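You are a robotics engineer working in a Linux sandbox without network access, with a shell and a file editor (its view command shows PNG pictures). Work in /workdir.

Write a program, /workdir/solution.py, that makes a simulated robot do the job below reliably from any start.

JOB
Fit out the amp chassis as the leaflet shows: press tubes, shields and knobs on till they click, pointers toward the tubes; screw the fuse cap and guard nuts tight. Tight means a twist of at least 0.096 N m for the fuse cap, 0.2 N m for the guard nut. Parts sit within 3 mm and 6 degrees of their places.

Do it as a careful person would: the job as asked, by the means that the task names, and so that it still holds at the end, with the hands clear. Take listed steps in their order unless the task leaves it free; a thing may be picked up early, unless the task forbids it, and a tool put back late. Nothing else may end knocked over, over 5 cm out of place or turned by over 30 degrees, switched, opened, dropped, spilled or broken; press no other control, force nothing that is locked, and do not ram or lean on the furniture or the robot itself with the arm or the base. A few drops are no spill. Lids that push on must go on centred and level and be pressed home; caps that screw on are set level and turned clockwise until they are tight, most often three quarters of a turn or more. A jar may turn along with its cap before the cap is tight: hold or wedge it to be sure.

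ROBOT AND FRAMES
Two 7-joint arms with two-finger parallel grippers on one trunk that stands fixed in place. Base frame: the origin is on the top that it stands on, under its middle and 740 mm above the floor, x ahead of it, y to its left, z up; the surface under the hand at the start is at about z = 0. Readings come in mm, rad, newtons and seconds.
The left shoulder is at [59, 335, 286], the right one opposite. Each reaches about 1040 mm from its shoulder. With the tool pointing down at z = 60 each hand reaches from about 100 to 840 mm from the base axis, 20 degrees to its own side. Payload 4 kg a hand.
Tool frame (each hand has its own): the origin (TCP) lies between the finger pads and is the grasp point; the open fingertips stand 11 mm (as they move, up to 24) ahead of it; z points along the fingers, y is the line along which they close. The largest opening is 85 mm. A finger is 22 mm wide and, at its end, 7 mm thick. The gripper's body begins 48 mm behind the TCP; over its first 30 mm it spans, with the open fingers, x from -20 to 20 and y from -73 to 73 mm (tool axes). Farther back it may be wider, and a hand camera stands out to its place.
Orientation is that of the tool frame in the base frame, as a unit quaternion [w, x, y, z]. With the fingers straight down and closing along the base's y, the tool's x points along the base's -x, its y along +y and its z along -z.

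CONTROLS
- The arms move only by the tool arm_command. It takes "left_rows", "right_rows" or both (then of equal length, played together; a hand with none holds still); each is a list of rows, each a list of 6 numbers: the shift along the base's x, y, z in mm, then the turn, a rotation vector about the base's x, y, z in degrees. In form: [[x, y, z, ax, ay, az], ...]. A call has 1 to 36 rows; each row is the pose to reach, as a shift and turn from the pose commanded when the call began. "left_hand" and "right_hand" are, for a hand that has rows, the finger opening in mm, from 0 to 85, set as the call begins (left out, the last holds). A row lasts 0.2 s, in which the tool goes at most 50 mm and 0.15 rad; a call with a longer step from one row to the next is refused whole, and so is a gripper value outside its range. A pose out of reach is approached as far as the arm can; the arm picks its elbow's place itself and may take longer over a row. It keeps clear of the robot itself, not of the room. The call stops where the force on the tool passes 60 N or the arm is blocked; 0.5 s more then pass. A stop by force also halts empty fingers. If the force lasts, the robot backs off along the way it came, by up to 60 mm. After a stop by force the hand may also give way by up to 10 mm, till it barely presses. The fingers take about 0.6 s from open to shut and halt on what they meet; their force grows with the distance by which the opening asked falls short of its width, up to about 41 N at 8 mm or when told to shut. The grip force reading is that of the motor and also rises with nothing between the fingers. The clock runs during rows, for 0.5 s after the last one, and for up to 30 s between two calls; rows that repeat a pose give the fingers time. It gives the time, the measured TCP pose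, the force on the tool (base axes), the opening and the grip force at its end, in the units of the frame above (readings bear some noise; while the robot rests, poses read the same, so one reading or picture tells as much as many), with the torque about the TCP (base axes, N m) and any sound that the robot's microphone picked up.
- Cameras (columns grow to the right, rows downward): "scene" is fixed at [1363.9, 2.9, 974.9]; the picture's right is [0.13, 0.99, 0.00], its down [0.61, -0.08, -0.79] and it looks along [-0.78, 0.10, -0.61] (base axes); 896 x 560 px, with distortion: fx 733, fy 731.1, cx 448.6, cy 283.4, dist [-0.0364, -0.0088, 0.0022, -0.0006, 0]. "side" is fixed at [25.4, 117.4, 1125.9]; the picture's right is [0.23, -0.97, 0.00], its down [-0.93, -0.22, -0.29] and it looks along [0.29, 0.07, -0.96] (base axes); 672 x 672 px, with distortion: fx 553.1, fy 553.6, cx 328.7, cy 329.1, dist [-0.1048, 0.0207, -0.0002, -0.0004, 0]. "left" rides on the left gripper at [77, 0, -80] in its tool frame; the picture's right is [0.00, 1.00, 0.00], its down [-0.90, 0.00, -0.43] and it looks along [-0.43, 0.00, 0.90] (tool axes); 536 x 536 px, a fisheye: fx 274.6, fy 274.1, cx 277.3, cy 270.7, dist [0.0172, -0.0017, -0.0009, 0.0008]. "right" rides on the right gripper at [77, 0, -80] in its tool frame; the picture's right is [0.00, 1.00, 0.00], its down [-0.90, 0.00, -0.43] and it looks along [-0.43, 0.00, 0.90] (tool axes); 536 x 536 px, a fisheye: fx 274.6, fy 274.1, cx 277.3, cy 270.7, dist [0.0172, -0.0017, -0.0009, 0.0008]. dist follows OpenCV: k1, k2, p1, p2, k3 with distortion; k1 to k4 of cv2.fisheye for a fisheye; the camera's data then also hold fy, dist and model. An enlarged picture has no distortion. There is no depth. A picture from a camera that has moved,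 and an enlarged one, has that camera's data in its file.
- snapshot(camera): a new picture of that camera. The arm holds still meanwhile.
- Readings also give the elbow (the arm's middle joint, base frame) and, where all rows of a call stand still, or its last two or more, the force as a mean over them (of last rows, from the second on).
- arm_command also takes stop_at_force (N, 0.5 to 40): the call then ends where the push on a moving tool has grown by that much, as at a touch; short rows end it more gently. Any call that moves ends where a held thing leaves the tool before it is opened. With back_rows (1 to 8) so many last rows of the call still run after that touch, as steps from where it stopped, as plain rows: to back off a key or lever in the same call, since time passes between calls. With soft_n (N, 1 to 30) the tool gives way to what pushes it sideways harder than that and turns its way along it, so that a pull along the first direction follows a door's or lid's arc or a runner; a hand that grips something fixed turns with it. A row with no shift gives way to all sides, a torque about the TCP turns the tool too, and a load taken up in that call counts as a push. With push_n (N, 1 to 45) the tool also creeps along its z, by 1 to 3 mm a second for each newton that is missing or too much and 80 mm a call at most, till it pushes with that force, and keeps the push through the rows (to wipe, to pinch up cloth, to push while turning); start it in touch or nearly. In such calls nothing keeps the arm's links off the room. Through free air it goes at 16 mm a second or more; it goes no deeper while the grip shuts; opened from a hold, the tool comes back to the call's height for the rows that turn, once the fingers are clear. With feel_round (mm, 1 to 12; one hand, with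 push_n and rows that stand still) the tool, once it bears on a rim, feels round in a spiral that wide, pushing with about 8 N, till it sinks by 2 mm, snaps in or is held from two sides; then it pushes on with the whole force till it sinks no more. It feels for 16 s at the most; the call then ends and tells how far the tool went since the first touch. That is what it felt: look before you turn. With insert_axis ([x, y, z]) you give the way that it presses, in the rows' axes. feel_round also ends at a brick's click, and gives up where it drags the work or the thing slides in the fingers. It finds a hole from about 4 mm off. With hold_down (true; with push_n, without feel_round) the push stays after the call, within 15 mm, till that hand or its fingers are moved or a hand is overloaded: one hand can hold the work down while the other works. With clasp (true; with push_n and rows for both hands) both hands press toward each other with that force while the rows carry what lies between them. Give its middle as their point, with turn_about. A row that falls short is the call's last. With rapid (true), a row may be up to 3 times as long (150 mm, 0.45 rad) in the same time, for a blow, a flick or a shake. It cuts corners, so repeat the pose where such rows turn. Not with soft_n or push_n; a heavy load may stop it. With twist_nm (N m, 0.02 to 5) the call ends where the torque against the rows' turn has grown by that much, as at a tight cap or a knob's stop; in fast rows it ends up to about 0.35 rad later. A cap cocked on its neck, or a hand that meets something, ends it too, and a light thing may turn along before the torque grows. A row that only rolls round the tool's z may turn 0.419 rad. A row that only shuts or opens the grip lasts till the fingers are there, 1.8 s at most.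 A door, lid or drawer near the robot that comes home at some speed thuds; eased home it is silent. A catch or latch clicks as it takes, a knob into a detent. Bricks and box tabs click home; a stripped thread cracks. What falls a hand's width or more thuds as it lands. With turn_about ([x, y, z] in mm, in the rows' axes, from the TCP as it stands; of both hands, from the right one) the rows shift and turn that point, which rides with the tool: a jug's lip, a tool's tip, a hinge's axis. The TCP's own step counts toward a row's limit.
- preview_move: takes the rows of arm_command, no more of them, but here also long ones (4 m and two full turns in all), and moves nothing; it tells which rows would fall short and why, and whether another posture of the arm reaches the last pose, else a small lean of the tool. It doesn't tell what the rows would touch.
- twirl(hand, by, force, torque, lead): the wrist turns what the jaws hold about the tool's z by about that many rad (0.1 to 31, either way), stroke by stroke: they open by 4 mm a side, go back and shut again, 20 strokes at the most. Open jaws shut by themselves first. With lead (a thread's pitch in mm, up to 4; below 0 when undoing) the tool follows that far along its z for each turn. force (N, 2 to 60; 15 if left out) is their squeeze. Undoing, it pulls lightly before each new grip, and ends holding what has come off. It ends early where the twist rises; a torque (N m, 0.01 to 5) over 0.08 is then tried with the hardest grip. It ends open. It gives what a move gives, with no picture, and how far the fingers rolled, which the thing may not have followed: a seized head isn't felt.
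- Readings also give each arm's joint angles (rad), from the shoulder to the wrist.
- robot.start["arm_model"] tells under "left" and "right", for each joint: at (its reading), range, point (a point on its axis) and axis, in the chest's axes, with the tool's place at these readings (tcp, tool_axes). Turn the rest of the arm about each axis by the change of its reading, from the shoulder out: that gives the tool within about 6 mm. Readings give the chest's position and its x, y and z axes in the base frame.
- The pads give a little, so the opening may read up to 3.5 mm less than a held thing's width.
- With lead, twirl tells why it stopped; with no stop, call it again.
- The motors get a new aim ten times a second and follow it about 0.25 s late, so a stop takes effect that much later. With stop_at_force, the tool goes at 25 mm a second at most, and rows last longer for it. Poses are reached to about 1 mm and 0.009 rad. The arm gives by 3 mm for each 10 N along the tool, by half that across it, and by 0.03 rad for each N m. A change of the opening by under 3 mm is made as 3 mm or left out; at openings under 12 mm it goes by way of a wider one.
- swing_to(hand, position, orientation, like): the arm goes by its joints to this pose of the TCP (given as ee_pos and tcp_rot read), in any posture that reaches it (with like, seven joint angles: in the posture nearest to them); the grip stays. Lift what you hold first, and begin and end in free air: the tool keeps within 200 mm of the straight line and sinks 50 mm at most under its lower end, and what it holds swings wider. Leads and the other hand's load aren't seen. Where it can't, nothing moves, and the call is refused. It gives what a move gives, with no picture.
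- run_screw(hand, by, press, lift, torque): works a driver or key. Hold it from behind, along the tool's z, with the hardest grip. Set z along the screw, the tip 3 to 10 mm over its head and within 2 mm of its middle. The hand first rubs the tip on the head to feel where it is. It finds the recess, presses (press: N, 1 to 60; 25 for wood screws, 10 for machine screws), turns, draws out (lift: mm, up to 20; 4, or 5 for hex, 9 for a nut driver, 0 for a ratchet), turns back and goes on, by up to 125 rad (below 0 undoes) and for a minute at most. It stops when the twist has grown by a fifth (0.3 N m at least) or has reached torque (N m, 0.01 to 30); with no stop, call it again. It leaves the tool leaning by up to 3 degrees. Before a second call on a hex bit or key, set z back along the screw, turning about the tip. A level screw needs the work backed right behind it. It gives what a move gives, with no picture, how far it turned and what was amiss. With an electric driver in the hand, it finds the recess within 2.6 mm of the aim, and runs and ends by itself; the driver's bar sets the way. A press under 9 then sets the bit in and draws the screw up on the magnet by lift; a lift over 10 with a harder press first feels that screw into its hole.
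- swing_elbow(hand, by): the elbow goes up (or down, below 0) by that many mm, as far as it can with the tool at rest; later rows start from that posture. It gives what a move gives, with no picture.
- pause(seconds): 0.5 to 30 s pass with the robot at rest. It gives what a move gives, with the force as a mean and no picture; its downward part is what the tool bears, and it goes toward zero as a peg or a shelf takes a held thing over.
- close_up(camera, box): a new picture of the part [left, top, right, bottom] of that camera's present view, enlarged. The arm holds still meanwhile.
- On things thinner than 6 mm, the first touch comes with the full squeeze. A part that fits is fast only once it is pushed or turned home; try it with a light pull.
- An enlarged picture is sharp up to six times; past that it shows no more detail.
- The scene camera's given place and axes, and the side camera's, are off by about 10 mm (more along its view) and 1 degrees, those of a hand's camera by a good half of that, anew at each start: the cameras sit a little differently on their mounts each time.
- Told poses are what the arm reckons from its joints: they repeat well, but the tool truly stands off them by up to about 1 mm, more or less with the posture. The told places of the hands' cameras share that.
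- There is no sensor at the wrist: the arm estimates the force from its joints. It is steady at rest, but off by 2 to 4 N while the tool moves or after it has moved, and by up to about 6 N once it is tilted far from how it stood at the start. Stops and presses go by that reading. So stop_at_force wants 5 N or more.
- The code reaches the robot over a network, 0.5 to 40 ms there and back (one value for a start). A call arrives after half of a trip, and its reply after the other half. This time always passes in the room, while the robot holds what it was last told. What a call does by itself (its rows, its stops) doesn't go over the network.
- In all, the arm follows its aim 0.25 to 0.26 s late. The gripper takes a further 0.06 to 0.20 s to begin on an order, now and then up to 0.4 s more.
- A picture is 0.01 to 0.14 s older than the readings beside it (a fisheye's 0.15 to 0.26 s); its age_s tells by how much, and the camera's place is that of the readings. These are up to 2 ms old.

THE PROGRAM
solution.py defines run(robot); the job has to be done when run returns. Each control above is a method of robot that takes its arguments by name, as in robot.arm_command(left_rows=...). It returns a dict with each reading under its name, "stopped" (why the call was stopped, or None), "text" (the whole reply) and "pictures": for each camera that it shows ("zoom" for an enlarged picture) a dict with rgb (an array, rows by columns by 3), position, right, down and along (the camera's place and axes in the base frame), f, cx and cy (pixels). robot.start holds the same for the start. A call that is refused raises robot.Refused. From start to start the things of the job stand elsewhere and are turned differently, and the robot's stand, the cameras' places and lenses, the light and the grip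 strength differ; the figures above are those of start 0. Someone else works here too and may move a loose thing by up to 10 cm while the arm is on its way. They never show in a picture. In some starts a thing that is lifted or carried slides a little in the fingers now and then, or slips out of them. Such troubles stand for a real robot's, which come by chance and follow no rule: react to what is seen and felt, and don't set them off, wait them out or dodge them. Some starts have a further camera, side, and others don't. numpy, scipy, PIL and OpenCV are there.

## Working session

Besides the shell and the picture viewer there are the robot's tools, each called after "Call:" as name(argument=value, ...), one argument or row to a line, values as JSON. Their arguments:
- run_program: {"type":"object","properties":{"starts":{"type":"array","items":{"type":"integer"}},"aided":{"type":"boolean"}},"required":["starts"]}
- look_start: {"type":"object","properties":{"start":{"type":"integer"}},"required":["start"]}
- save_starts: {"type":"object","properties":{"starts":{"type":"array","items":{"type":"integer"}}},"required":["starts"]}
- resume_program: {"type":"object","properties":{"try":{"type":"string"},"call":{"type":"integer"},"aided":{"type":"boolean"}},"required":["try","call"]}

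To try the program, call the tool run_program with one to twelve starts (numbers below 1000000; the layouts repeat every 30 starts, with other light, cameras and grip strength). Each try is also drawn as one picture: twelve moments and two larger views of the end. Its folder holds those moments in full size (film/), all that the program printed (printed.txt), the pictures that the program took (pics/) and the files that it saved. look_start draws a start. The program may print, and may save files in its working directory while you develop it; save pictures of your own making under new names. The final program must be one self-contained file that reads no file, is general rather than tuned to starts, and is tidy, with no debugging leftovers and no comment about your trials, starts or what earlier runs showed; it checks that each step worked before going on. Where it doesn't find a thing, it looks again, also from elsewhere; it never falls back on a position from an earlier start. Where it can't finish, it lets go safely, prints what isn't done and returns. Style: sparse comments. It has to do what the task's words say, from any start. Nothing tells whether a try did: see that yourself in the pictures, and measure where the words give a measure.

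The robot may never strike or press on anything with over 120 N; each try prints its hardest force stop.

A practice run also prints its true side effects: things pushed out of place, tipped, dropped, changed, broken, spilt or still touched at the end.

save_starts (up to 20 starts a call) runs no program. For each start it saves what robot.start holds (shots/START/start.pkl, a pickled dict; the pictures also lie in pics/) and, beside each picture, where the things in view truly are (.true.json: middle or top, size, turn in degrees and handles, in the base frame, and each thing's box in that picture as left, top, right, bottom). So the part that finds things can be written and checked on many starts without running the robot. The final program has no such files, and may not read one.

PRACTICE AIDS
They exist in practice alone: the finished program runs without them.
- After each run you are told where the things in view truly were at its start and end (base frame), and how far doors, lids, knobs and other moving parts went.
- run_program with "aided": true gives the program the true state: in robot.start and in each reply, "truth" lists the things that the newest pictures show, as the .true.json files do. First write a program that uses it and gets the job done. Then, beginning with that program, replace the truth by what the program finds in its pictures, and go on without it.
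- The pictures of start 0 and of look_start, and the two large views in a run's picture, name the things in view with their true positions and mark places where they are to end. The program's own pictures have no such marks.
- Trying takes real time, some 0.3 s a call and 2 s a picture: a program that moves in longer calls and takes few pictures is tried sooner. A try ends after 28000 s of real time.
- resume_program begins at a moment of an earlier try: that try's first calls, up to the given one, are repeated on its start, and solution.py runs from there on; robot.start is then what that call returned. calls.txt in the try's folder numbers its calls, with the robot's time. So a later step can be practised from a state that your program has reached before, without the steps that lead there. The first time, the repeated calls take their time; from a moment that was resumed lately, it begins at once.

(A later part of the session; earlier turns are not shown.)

```bash
cd /workdir && cat dev/p4_arm.py dev/p5_sight.py dev/p6_plan.py
```

```text
# ---------------------------------------------------------------- arms

class Arm:
    """One arm with its gripper and camera: readings, moves, and ways that keep clear of the things."""

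    def __init__(self, cell, name):
        self.cell, self.name = cell, name
        self.side = 1 if name == "left" else -1
        self.kin = Kinematics(cell.now["arm_model"][name], vec(*cell.now["chest position"]))
        self.lens = {k: cell.now["pictures"][name][k] for k in ("f", "cx", "cy")}
        self.mount, self.offsets = MOUNT, []
        self.held = self.in_hand = None
        x, y, z = self.kin.shoulder
        self.column = Thing("column", frame((x, y, 0)), [post(0, z - 100, 50), post(z - 100, z + 45, 62)])

    def read(self, key):
        return np.array(self.cell.now[self.name + "_" + key], float)

    @property
    def told(self):
        w, *xyz = self.read("tcp_rot")
        return frame(self.read("ee_pos"), Rotation.from_quat([*xyz, w]).as_matrix())

    @property
    def bias(self):
        return np.mean(self.offsets, 0) if self.offsets else np.zeros(3)

    @property
    def pose(self):
        return shifted(self.told, self.bias)

    @property
    def q(self):
        return self.read("joint angles")

    @property
    def width(self):
        return float(self.read("width"))

    def balls(self, width=None, load=True):
        rows = hand_balls(round(min(self.width if width is None else width, 85)))
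        if load and self.held:
            P = apply(self.in_hand, self.held.skin())
            rows = np.vstack([rows, np.column_stack([P, np.zeros(len(P))])])
        return rows[:, :3], rows[:, 3]

    def as_things(self):
        P = self.kin.forward(self.q)[0]
        links = [Thing("link", axis_frame(a, b - a), [post(-50, norm(b - a) + 50, 58)])
                 for a, b in ((self.kin.shoulder, P[3]), (P[3], P[5]))]
        hand = [box(-53, 98, -46, 46, -170, -76), box(-20, 20, -75, 75, -110, 25), post(-360, -100, 52)]
        return [*links, self.column, Thing("hand", self.pose, hand)]

    def obstacles(self, skip=()):
        other = [t for arm in self.cell.arms if arm is not self for t in arm.as_things()]
        return [t for t in self.cell.things if t is not self.held and t not in skip] + other + [self.column]

    def link_gap(self, Q, things):
        P = self.kin.forward(Q)[0]
        s = np.linspace(0, 1, 8)[:, None]
        wrist = P[..., 5:6, :] + (P[..., 7:, :] - P[..., 5:6, :]) * s[1:3]
        links = [P[..., 3:4, :] + (P[..., k:k + 1, :] - P[..., 3:4, :]) * part for k, part in ((1, s[:5]), (5, s))]
        things = [t for t in things if t is not self.column]
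        return clearance(np.concatenate([*links, wrist], -2), vec(*[58] * 13, 48, 48), things, 40)

    def gap(self, Q, things, width=None):
        """The least gap between the arm with its load and the things, for each posture."""
        (P, _, R), (B, radii) = self.kin.forward(Q), self.balls(width)
        return np.minimum(clearance(B @ R.swapaxes(-1, -2) + P[..., 7:, :], radii, things), self.link_gap(Q, things))

    def posture(self, poses, things, near=None):
        """The best posture at the first pose from which the tool can go on through the others, and its cost."""
        Q, swing = self.kin.postures(poses[0])
        slack, ok, follow = self.kin.slack(Q), np.ones(len(Q), bool), Q
        for T in poses[1:]:
            follow, reached = self.kin.track(follow, T)
            slack, ok = np.minimum(slack, self.kin.slack(follow)), ok & reached
        ok &= slack > 0.1
        if ok.any():
            ok[ok] = np.minimum(self.link_gap(Q[ok], things), self.link_gap(follow[ok], things)) > 12
        if not ok.any():
            return None, np.inf
        away = np.abs(Q - (self.q if near is None else near))
        cost = 0.6 * swing + 0.25 * away.max(1) + 0.08 * away.sum(1) + 3 * np.maximum(0, 0.4 - slack) + 2 * (Q[:, 1] < -0.5)
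        best = np.where(ok, cost, np.inf).argmin()
        return self.kin.track(Q[best], poses[0])[0], cost[best]

    def route(self, goal):
        """Postures, joined by straight lines in the joints, that lead to the goal."""
        things, start = self.obstacles(), self.q
        ends = self.gap(np.array([start, goal]), things)

        def free(a, b):
            Q = np.linspace(a, b, int(np.abs(b - a).sum() / 0.05) + 2)
            room = np.minimum(ends[0] + 30 * np.abs(Q - start).sum(1), ends[1] + 30 * np.abs(Q - goal).sum(1))
            need = np.minimum(room - 2, 22)
            return all((self.gap(Q[k::4], things) > need[k::4]).all() for k in range(min(4, len(Q))))

        def raised(q, by):
            P, _, R = self.kin.forward(q)
            for s in (0.33, 0.67, 1):
                q = self.kin.track(q, frame(P[7] + UP * by * s, R))[0]
            return np.clip(q, self.kin.low + 0.05, self.kin.high - 0.05)

        if free(start, goal):
            return [goal]
        for lift in (60, 130, 220):
            a, b = raised(start, lift), raised(goal, lift)
            for way in ([start, a, goal], [start, b, goal], [start, a, b, goal]):
                if all(free(*pair) for pair in zip(way, way[1:])):
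                    return way[1:]
        firsts = [w for w in ([raised(start, 100)], []) if not w or free(start, w[0])][0]
        lasts = [w for w in ([raised(goal, 100)], []) if not w or free(w[0], goal)][0]
        a, b = (firsts or [start])[0], (lasts or [goal])[0]
        rng = np.random.default_rng(0)
        vias = np.clip((a + b) / 2 + rng.normal(size=(300, 7)) * np.linspace(0.2, 1.0, 300)[:, None],
                       self.kin.low + 0.1, self.kin.high - 0.1)
        vias = vias[(self.gap(vias, things) > 24) & (self.kin.forward(vias)[0][:, 7, 0] > 100)]
        for via in vias[:60]:
            if free(a, via) and free(via, b):
                return [*firsts, via, *lasts, goal]
        raise Trouble(f"the {self.name} arm finds no free way")

    def travel(self, goal):
        for q in self.route(goal):
            self.swing(q)

    def swing(self, goal):
        start = self.q
        if np.abs(goal - start).max() < 0.01:
            return
        P, _, R = self.kin.forward(np.linspace(start, goal, 13))
        path = P[:, 7]
        if norm(path - np.linspace(path[0], path[-1], 13)).max() > 160 or path[:, 2].min() < path[::12, 2].min() - 35:
            self.swing((start + goal) / 2)
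            return self.swing(goal)
        *xyz, w = Rotation.from_matrix(R[-1]).as_quat()
        try:
            self.cell.call("swing_to", hand=self.name, position=(path[-1] - self.bias).tolist(),
                           orientation=[w, *xyz], like=goal.tolist())
        except self.cell.robot.Refused:
            raise Trouble(f"the {self.name} arm cannot swing there") from None
        if norm(self.kin.forward(self.q)[0][3] - P[-1, 3]) > 90 or norm(self.pose[:3, 3] - path[-1]) > 12:
            raise Trouble(f"the {self.name} arm stopped on its way")

    def command(self, rows, width=None, **options):
        if width is not None:
            options[self.name + "_hand"] = float(np.clip(width, 0, 85))
        return self.cell.call("arm_command", **{self.name + "_rows": np.array(rows, float).tolist()}, **options)

    def line(self, T, step=40, rest=0, **options):
        """Move the tool straight to a pose."""
        now = self.pose
        move = np.r_[T[:3, 3] - now[:3, 3], np.degrees(rotvec(T[:3, :3] @ now[:3, :3].T))]
        n = min(int(max(norm(move[:3]) / step, norm(move[3:]) / 8)) + 1, 36 - rest)
        return self.command([move * min(i / n, 1) for i in range(1, n + rest + 1)], **options)

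    def grip(self, width, rows=2):
        return self.command([[0] * 6] * rows, width)

    def picture(self, half=130, aim=AIM):
        """An enlarged picture, half a box wide in pixels, aimed so many radians below the camera's axis."""
        u, v = self.lens["cx"], self.lens["cy"] + self.lens["f"] * aim
        reply = self.cell.call("close_up", camera=self.name, box=[int(k) for k in (u - half, v - half, u + half, v + half)])
        view = View(reply["pictures"]["zoom"], self.mount)
        self.offsets = self.offsets[-30:] + [view.tool[:3, 3] - self.told[:3, 3]]
        return view

    def eye_pose(self, target, distance, yaw, lean=0.0, roll=0.0):
        """The tool pose from which the camera looks at a point."""
        R = turn(UP, yaw) @ turn((1, 0, 0), roll) @ turn((0, 1, 0), lean) @ DOWN
        return frame(target - R @ apply(MOUNT, distance * vec(0, np.sin(AIM), np.cos(AIM))), R)


# ---------------------------------------------------------------- sight

# A small U-Net that marks, for each layer, the pixels inside that layer's outlines.
# Each step has a kind (fold down, residual, up, plain, output), a kernel size and a number of channels.
NETWORK = [("d", 3, 24), ("r", 3, 24), ("d", 1, 40), ("r", 3, 40), ("d", 1, 64), ("r", 3, 64), ("d", 1, 80),
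           ("r", 3, 80), ("r", 3, 80), ("r", 3, 80), ("u", 1, 64), ("r", 3, 64), ("r", 3, 64), ("u", 1, 40),
           ("r", 3, 40), ("r", 3, 40), ("p", 1, 72), ("o", 1, len(LAYERS))]


def quarter_turn(n):
    """How n channels trade places when the picture turns by a quarter."""
    k = np.arange(n)
    return np.where((k < 8) | (n < 20), k, k // 4 * 4 + (k + 1) % 4)


@functools.cache
def weights():
    """Kernels and biases; weights that a quarter turn maps onto each other are stored once."""
    data, out, before = io.BytesIO(lzma.decompress(base64.b85decode("".join(WEIGHTS.split())))), [], 3
    for kind, size, n in NETWORK:
        order = quarter_turn(before)
        if kind == "d":
            order = np.rot90(np.arange(4 * before).reshape(2, 2, before))[..., order].ravel()
        index = first = np.arange(size * size * len(order) * n).reshape(size, size, -1, n)
        for _ in range(3):
            index = np.rot90(index)[:, :, order][..., quarter_turn(n)]
            first = np.minimum(first, index)
        slot = np.unique(first.ravel(), return_inverse=True)[1].reshape(size * size, -1, n)
        scale, *bias = np.frombuffer(data.read(4 * n + 4), "<f4")
        out.append((np.frombuffer(data.read(slot.max() + 1), np.int8)[slot] * scale, np.array(bias)))
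        before = n
    return out


def segment(rgb):
    x, skips = np.sqrt(rgb.astype(np.float32) / 255) * 4 - 2, []
    for (kind, size, n), (kernel, bias) in zip(NETWORK, weights()):
        if kind == "d":
            skips.append(x)
            x = np.dstack([x[i::2, j::2] for i in (0, 1) for j in (0, 1)])
        side = len(x)
        wide = side + size - 1
        flat = np.pad(x, ((size // 2, size // 2 + 1), (size // 2, size // 2), (0, 0))).reshape(-1, x.shape[2])
        y = bias + sum(flat[k // size * wide + k % size:][:side * wide] @ w for k, w in enumerate(kernel))
        y = y.reshape(side, wide, n)[:, :side]
        if kind == "u":
            x = cv2.resize(y, None, fx=2, fy=2) + skips.pop()
        else:
            x = y if kind == "o" else np.maximum(y + x if kind == "r" else y, 0)
    return dict(zip(LAYERS, np.ascontiguousarray(x.transpose(2, 0, 1))))


class View:
    """The network's layers for one enlarged picture, with the poses of the tool and its camera."""

    def __init__(self, rgb, f, centre, tool, mount, depth, width):
        side = 16 * round(len(rgb) * np.clip(depth / f / 0.85, 0.3, 1.6) / 16)
        self.layers = segment(cv2.resize(rgb, (side, side), interpolation=cv2.INTER_AREA if side < len(rgb) else cv2.INTER_LINEAR))
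        self.size = side // 4
        self.f, self.c = f * self.size / len(rgb), centre * self.size / len(rgb) - 0.5
        self.tool, self.pose = tool, tool @ mount
        balls = hand_balls(round(min(width, 85)))
        balls = balls[(balls[:, 2] > -100) & (np.abs(balls[:, 0]) < 30)]
        P = apply(tool, balls[:, :3])
        uv, r = self.project(P), (balls[:, 3] + 6) * self.f / self.depth(P)
        rise = r[:, None] ** 2 - (np.arange(self.size) - uv[:, :1]) ** 2
        self.hand_top = np.where(rise > 0, uv[:, 1:] - np.sqrt(np.abs(rise)), self.size).min(0)

    @property
    def eye(self):
        return self.pose[:3, 3]

    def depth(self, P):
        return (P - self.eye) @ self.pose[:3, 2]

    def project(self, P):
        X = (P - self.eye) @ self.pose[:3, :3]
        return X[..., :2] / np.maximum(X[..., 2:], 0.1) * self.f + self.c

    def rays(self, uv):
        return np.insert((uv - self.c) / self.f, 2, 1, -1) @ self.pose[:3, :3].T

    def shows(self, uv, past_hand=False):
        inside = (np.abs(uv - self.size / 2 + 0.5) < self.size / 2 - 2).all(-1)
        return inside & (past_hand | (uv[..., 1] < self.hand_top[np.clip(uv[..., 0], 0, self.size - 1).astype(int)]))

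    def chance(self, layer, uv):
        flat = uv.reshape(-1, 2).astype(np.float32)
        grid = np.resize(flat, (len(flat) // 256 + 1, 256, 2))
        logit = cv2.remap(self.layers[layer], grid, None, cv2.INTER_LINEAR, borderMode=cv2.BORDER_REPLICATE)
        return expit(logit.ravel()[:len(flat)].reshape(uv.shape[:-1]))

    def edges(self, thing, reach, past_hand=False):
        """Rows along the thing's outlines: a point, its outward way, how far out the edge lies, and how clear it is."""
        rows = [np.zeros((0, 8))]
        for layer, points in PIECES[thing.kind]:
            P = apply(thing.pose, points)
            P = P[self.depth(P) > 30]
            uv = self.project(P)
            if len(P) < 3 or not self.shows(uv, True).any():
                continue
            a = cv2.convexHull(uv.astype(np.float32), returnPoints=False)[:, 0]
            b = np.roll(a, -1)
            length = norm(uv[b] - uv[a])
            end = np.cumsum(length)
            s = np.arange(0.5, end[-1], max(1.5, end[-1] / 90))
            k = np.searchsorted(end, s)
            X = P[b[k]] + (P[a[k]] - P[b[k]]) * ((end[k] - s) / length[k])[:, None]
            at, normal, mm = self.project(X), unit(uv[b] - uv[a])[k, ::-1] * (1, -1), self.depth(X) / self.f
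            steps = np.linspace(-1, 1, 17) * np.maximum(reach / mm, 2)[:, None]
            chance = self.chance(layer, at[:, None] + normal[:, None] * steps[..., None])
            drop = np.maximum(-np.diff(chance), 0)
            peak = drop ** 3 + 1e-15
            offset = np.sum(peak * (steps[:, 1:] + steps[:, :-1]) / 2, 1) / peak.sum(1)
            clear = np.minimum(2.2 * drop.max(1) / (steps[:, 1] - steps[:, 0]), drop.sum(1))
            outward = np.column_stack([normal, -np.sum(normal * (at - self.c), 1) / self.f]) @ self.pose[:3, :3].T
            weight = clear ** 2 * LAYER_TRUST.get(layer, 1)
            rows.append(np.column_stack([X, outward, offset * mm, weight])[self.shows(at, past_hand)])
        return np.vstack(rows)


LAYER_TRUST = {"foot": 0.5, "deck": 0.15}
FREE, FLAT = vec(30, 30, 30, 1, 1, 1), vec(30, 30, 0.01, 1e-5, 1e-5, 1)


def nudged(T, step, about):
    R = turn(step[3:])
    return frame(about + step[:3] + R @ (T[:3, 3] - about), R @ T[:3, :3])


def fit(thing, views, spread=FREE, axes=np.eye(3), reaches=(9, 7, 5, 4, 3, 3), past_hand=False, arm=None):
    """Move the thing onto its outlines, by about the spread at most (mm and rad, in the axes); with an arm, also find its camera's mount."""
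    prior = 1 / np.r_[spread, vec(10, 10, 10, 0.02, 0.02, 0.02) if arm else np.full(6, 1e-7)] ** 2
    total = np.zeros(12)
    for reach in reaches:
        middle, blocks = thing.middle, []
        for view in views:
            rows = view.edges(thing, reach, past_hand)
            X, m, R = rows[:, :3], rows[:, 3:6], view.tool[:3, :3]
            blocks.append(np.hstack([m @ axes, np.cross(X - middle, m) @ axes, -m @ R, -np.cross(X - view.eye, m) @ R, rows[:, 6:]]))
        J, offset, weight = np.split(np.vstack(blocks), (12, 13), 1)
        step = np.zeros((12, 1))
        for scale in (reach, reach / 3, reach / 6):
            W = J * weight / (1 + ((offset - J @ step) / scale) ** 2)
            step = np.linalg.solve(W.T @ J + np.diag(prior), W.T @ offset - (prior * total)[:, None])
        step = step[:, 0]
        total += step
        thing.pose = nudged(thing.pose, np.r_[axes @ step[:3], axes @ step[3:6]], middle)
        if arm:
            arm.mount = nudged(arm.mount, step[6:], arm.mount[:3, 3])
            for view in views:
                view.pose = view.tool @ arm.mount
    return thing


def match(thing, view, past_hand=False):
    """The share of the thing's outline that the view bears out, or NaN where it does not show."""
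    offset, weight = view.edges(thing, 3, past_hand)[:, 6:].T
    return np.mean(weight * np.exp(-(offset / 2) ** 2)) if len(offset) > 5 else np.nan


@functools.cache
def probes(kind):
    """For each piece, points just inside it."""
    rng, out = np.random.default_rng(0), []
    for layer, points in PIECES[kind]:
        P = rng.permutation(points)[:max(60 // len(PIECES[kind]), 5)]
        inward = points.mean(0) - P
        out.append((layer, P + inward * np.minimum(0.5, 2.5 / norm(inward))[:, None]))
    return out


def search(kind, centres, views, spread):
    """The thing, with its middle near one of the centres, whose pieces fall best within their layers."""
    rng, flat = np.random.default_rng(0), kind not in PARTS or kind == "guard"
    rest = LEAFLET if kind == "leaflet" else np.eye(4)
    middle = PIECES[kind][0][1].mean(0) if flat else vec(0, 0, Thing(kind, rest).high[2] / 2)
    count, freedom = (1200, UP) if flat else (400, np.ones(3))
    p = centres[rng.integers(len(centres), size=count)]
    R = spin(2, rng.uniform(0, 2 * np.pi, count)) @ rest[:3, :3] if flat else Rotation.random(count, rng).as_matrix()
    for size in (0.7, 0.5, 0.3, 0.2, 0.12, 0.07, 0):
        score = 0
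        for layer, points in probes(kind):
            P, total, seen = (points - middle) @ R.swapaxes(1, 2) + p[:, None], 0.1, 0.4
            for view in views:
                uv = view.project(P)
                shown = view.shows(uv)
                total, seen = total + shown * view.chance(layer, uv), seen + shown
            score = score + (total / seen).mean(1)
        best = np.repeat(np.argsort(-score)[:20], 12)
        noise = rng.normal(size=(len(best), 6)) * size * (np.arange(len(best)) % 12 > 0)[:, None]
        p, R = p[best] + noise[:, :3] * spread * (1, 1, not flat), turn(noise[:, 3:] * freedom * (0.4 if flat else 0.7)) @ R[best]
        R[1::12] = spin(2, np.pi) @ R[1::12] if flat else R[1::12] @ spin(1, np.pi)
    return Thing(kind, frame(p[0] - R[0] @ middle, R[0]))


def find_flat(kind, views):
    """A thing that stands flat on the table."""
    layer, points = PIECES[kind][-1 if kind == "tube tray" else 0]
    height = apply(LEAFLET if kind == "leaflet" else np.eye(4), points)[:, 2].mean() + 8 * (kind == "guard")
    centres = []
    for view in views:
        uv = np.argwhere(view.layers[layer] > 1)[:, ::-1]
        rays = view.rays(uv[view.shows(uv)])
        centres += list(view.eye + rays * (height - view.eye[2]) / np.minimum(rays[:, 2:], -0.3))
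    return search(kind, np.array(centres), views, 40) if len(centres) > 40 else None


def find_parts(kind, views):
    """The parts of a kind that two or more of the views show."""
    layer, heights = PIECES[kind][0][0], np.arange(2, 130, 1.5)[:, None]
    P = [np.zeros((0, 3))]
    for view in views:
        heat = expit(view.layers["core"]) * expit(view.layers[layer])
        uv = np.argwhere((heat > 0.08) & (heat == cv2.dilate(heat, np.ones((5, 5)))))[:, ::-1]
        P += [view.eye + ray * (heights - view.eye[2]) / min(ray[2], -0.3) for ray in view.rays(uv[view.shows(uv)])]
    P = np.vstack(P)
    if not len(P):
        return []
    uv = np.array([view.project(P) for view in views])
    votes = np.array([np.sqrt(view.chance("core", at) * view.chance(layer, at)) * view.shows(at) for view, at in zip(views, uv)])
    found = []
    while len(found) < 6 and (support := votes.sum(0) - votes.max(0)).max() > 0.3:
        best = support.argmax()
        near = [views[k] for k in np.argsort(-votes[:, best])[:6] if votes[k, best] > 0.15]
        part = fit(search(kind, P[best:best + 1], near, 3), near)
        part.sureness = np.sort(np.nan_to_num([match(part, view) for view in near]))[-2:].mean()
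        votes *= norm(uv - uv[:, best:best + 1]) > 3.5
        if part.sureness > 0.2 and all(norm(part.middle - other.middle) > 12 for other in found):
            found.append(part)
    return sorted(found, key=lambda part: -part.sureness)


# ---------------------------------------------------------------- grasps

# Places on the chassis; height of the seated foot; height of what the foot meets first; greatest slant of the tool.
Seat = collections.namedtuple("Seat", "places height entry slant")
SEATS = {"power tube": Seat(OCTALS[1::-1], 55.5, 68, 62), "rectifier": Seat(OCTALS[2:], 55.5, 68, 62),
         "guard": Seat(OCTALS[1:2], 54.5, 74, 0), "guard nut": Seat(STUDS, 56.5, 74, 0),
         "preamp tube": Seat(COLLARS, 55.5, 72, 62), "shield": Seat(COLLARS, 55, 115, 62),
         "fuse": Seat([HOLDER], 54, 75, 62), "fuse cap": Seat([HOLDER], 68.5, 86, 0), "knob": Seat(SHAFTS, 58.5, 70, 0)}
TWIST = {"guard nut": 0.3, "fuse cap": 0.15}
STANDING = ("shield", "guard nut", "fuse cap", "knob", "guard")

# Where the pads may close: lowest and highest point along the axis, width, cost, and turns about the axis.
BANDS = {"power tube": [(39, 80, 29.5, 0, [0]), (14, 36, 32.6, 1, [0])],
         "rectifier": [(52, 78, 37.6, 0, [0]), (14, 37, 32.6, 1, [0])],
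         "preamp tube": [(9, 47, 21, 0, [0])], "shield": [(16, 60, 31.5, 0, [0])], "guard nut": [(4, 13, 25, 0, [0])],
         "fuse cap": [(4, 23, 24.4, 0, [0])], "fuse": [(12, 32, 6, 0, [0])], "guard": [(99, 115, 46, 0, [90])],
         "knob": [(10, 21, 11.2, 0, [0, 180]), (0, 9, 23, 2, [0, 25, -25, 180, 155, 205]), (9, 21, 32, 2, [90, 270])]}

Hold = collections.namedtuple("Hold", "pose width slant cost")
Grasp = collections.namedtuple("Grasp", "cost hold tool opening")
Plan = collections.namedtuple("Plan", "cost arm grasp goal")


@functools.cache
def holds(kind):
    """Poses of a part between the pads, in the tool frame."""
    out, part = [], Thing(kind, np.eye(4))
    slants = {0} if kind == "guard" else {s * k for k in (0, 15, 30, 38, 45, 52, 60, 75, 90, 105, 120) for s in (-1, 1)}
    for low, high, width, extra, turns in BANDS[kind]:
        heights, end = np.linspace(low, high, 30), tip(width)
        levels = np.linspace(low + 4, high - 4, int((high - low) / 12) + 2)
        for slant, depth, level, yaw in itertools.product(sorted(slants), (3, 7, 13), levels, turns):
            R = turn((0, 1, 0), slant) @ DOWN @ turn(UP, yaw)
            T = frame(vec(0, 0, end - depth) - R @ (3 * (kind == "knob" and yaw % 180 == 90), 0, level), R)
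            x, _, z = apply(T, heights[:, None] * UP).T
            touch = heights[(np.abs(x) < 10) & (z < end - 1.5) & (z > end - 36)]
            if len(touch) and np.ptp(touch) > min(11, 0.6 * (high - low)) and (kind != "knob" or low != 10 or self_clear(T, part, width)):
                short = 1 - min(1, np.ptp(touch) / min(24, high - low))
                out.append(Hold(T, width, abs(slant), extra + 2 * short + abs(touch.mean() - part.high[2] * 0.6) / 40))
    if part.high[2] < 70 and kind != "fuse":
        for depth, yaw in itertools.product((5, 9, 14), range(0, 360, 30) if kind == "knob" else [0]):
            R = turn((1, 0, 0), 90) @ turn(UP, yaw)
            out.append(Hold(frame(vec(0, 0, tip(part.high[2]) - depth) - R @ part.middle, R), part.high[2], 180, 3))
    return [hold for hold in out if hand_gap(inv(hold.pose)[None], hold.width + 6, [part])[0] > 1]


def self_clear(T, part, width):
    return hand_gap(inv(T)[None], width, [part])[0] > -0.5


def symmetries(kind):
    step = {"knob": 360, "guard": 180}.get(kind, 15)
    return np.array([flat_frame(0, 0, yaw) for yaw in range(0, 360, step)])


def hand_gap(poses, width, things):
    """The least gap between the gripper and the things, for each tool pose."""
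    balls = hand_balls(round(min(width, 85)))
    return clearance(balls[:, :3] @ poses[..., :3, :3].swapaxes(-1, -2) + poses[..., None, :3, 3], balls[:, 3], things, 8)


def backed(T, by):
    return T @ frame((0, 0, -by))


def lifted(T, by):
    return frame((0, 0, by)) @ T


def rolled(T, degrees):
    return T @ flat_frame(0, 0, degrees)


def tilt(T):
    return angle(T[..., :3, 2], -UP)


def grasps(part, things):
    """Tool poses that hold the part and keep clear of the things, the best first."""
    pose = part.pose if part.kind in ("knob", "guard") else axis_frame(part.pose[:3, 3], part.axis)
    things, turned, out = [t for t in things if t is not part], pose @ symmetries(part.kind), []
    for width, group in itertools.groupby(holds(part.kind), lambda hold: hold.width):
        group = list(group)
        T = turned @ np.array([inv(hold.pose) for hold in group])[:, None]
        which, _ = keep = np.nonzero((tilt(T) < 57) & (np.abs(T[..., 2, 1]) < 0.55) & (apply_each(T, (0, 0, tip(width)))[..., 2] > 1))
        T = T[keep]
        shut = hand_gap(T, width, things)
        which, T, shut = which[shut > 1], T[shut > 1], shut[shut > 1]
        for margin, extra in ((14, 0), (6, 0.8)):
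            gap = np.minimum(shut, hand_gap(T, width + margin, things))
            cost = extra + 0.4 * np.maximum(0, 4 - gap) + 2 * np.abs(T[:, 2, 1]) + tilt(T) / 100
            out += [Grasp(c + group[k].cost, group[k], t, width + margin) for c, k, t, g in zip(cost, which, T, gap) if g > 1]
    return sorted(out, key=lambda grasp: grasp.cost)


def apply_each(T, p):
    return T[..., :3, :3] @ vec(*p) + T[..., :3, 3]


def way_in(grasp):
    return [backed(grasp.tool, 60), grasp.tool, lifted(grasp.tool, 70)]


def reachable(arm, grasp, things):
    """The posture from which the arm makes the grasp, and its cost."""
    T = grasp.tool
    inward, upward = [np.array([move(T, by) for by in (6, 15, 30, 45, 60)]) for move in (backed, lifted)]
    if min(hand_gap(inward, grasp.opening, things).min(), hand_gap(upward, grasp.hold.width, things).min()) < 0.8:
        return None, np.inf
    return arm.posture(way_in(grasp), things)


def placing(arm, kind, hold, goal, rise, things, need=2.0):
    """The cost, tool pose and first posture with which the arm best lowers a held part to the goal and lets go."""
    T = goal @ symmetries(kind) @ inv(hold.pose)
    T = T[tilt(T) < 68]
    gap = hand_gap(T, hold.width + 8, things)
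    T, gap = T[gap > need], gap[gap > need]
    screwed = kind in TWIST and goal[2, 3] > DECK
    moves = [(lifted, rise * k / 4) for k in range(1, 5)] + [(backed, 25), (backed, 50)] + [(rolled, 20), (rolled, -20)] * screwed
    for move, by in moves:
        gap = np.minimum(gap, hand_gap(move(T, by), hold.width + 8, things))
    best = np.inf, None, None
    for tool, room in zip(T[gap > need], gap[gap > need]):
        way = [lifted(tool, rise), tool, *([rolled(tool, 35), rolled(tool, 0), rolled(tool, -35)] if screwed else [backed(tool, 50)])]
        q, cost = arm.posture(way, things)
        best = min(best, (cost + 0.25 * (8 - room), tool, q), key=lambda option: option[0])
    return best
```

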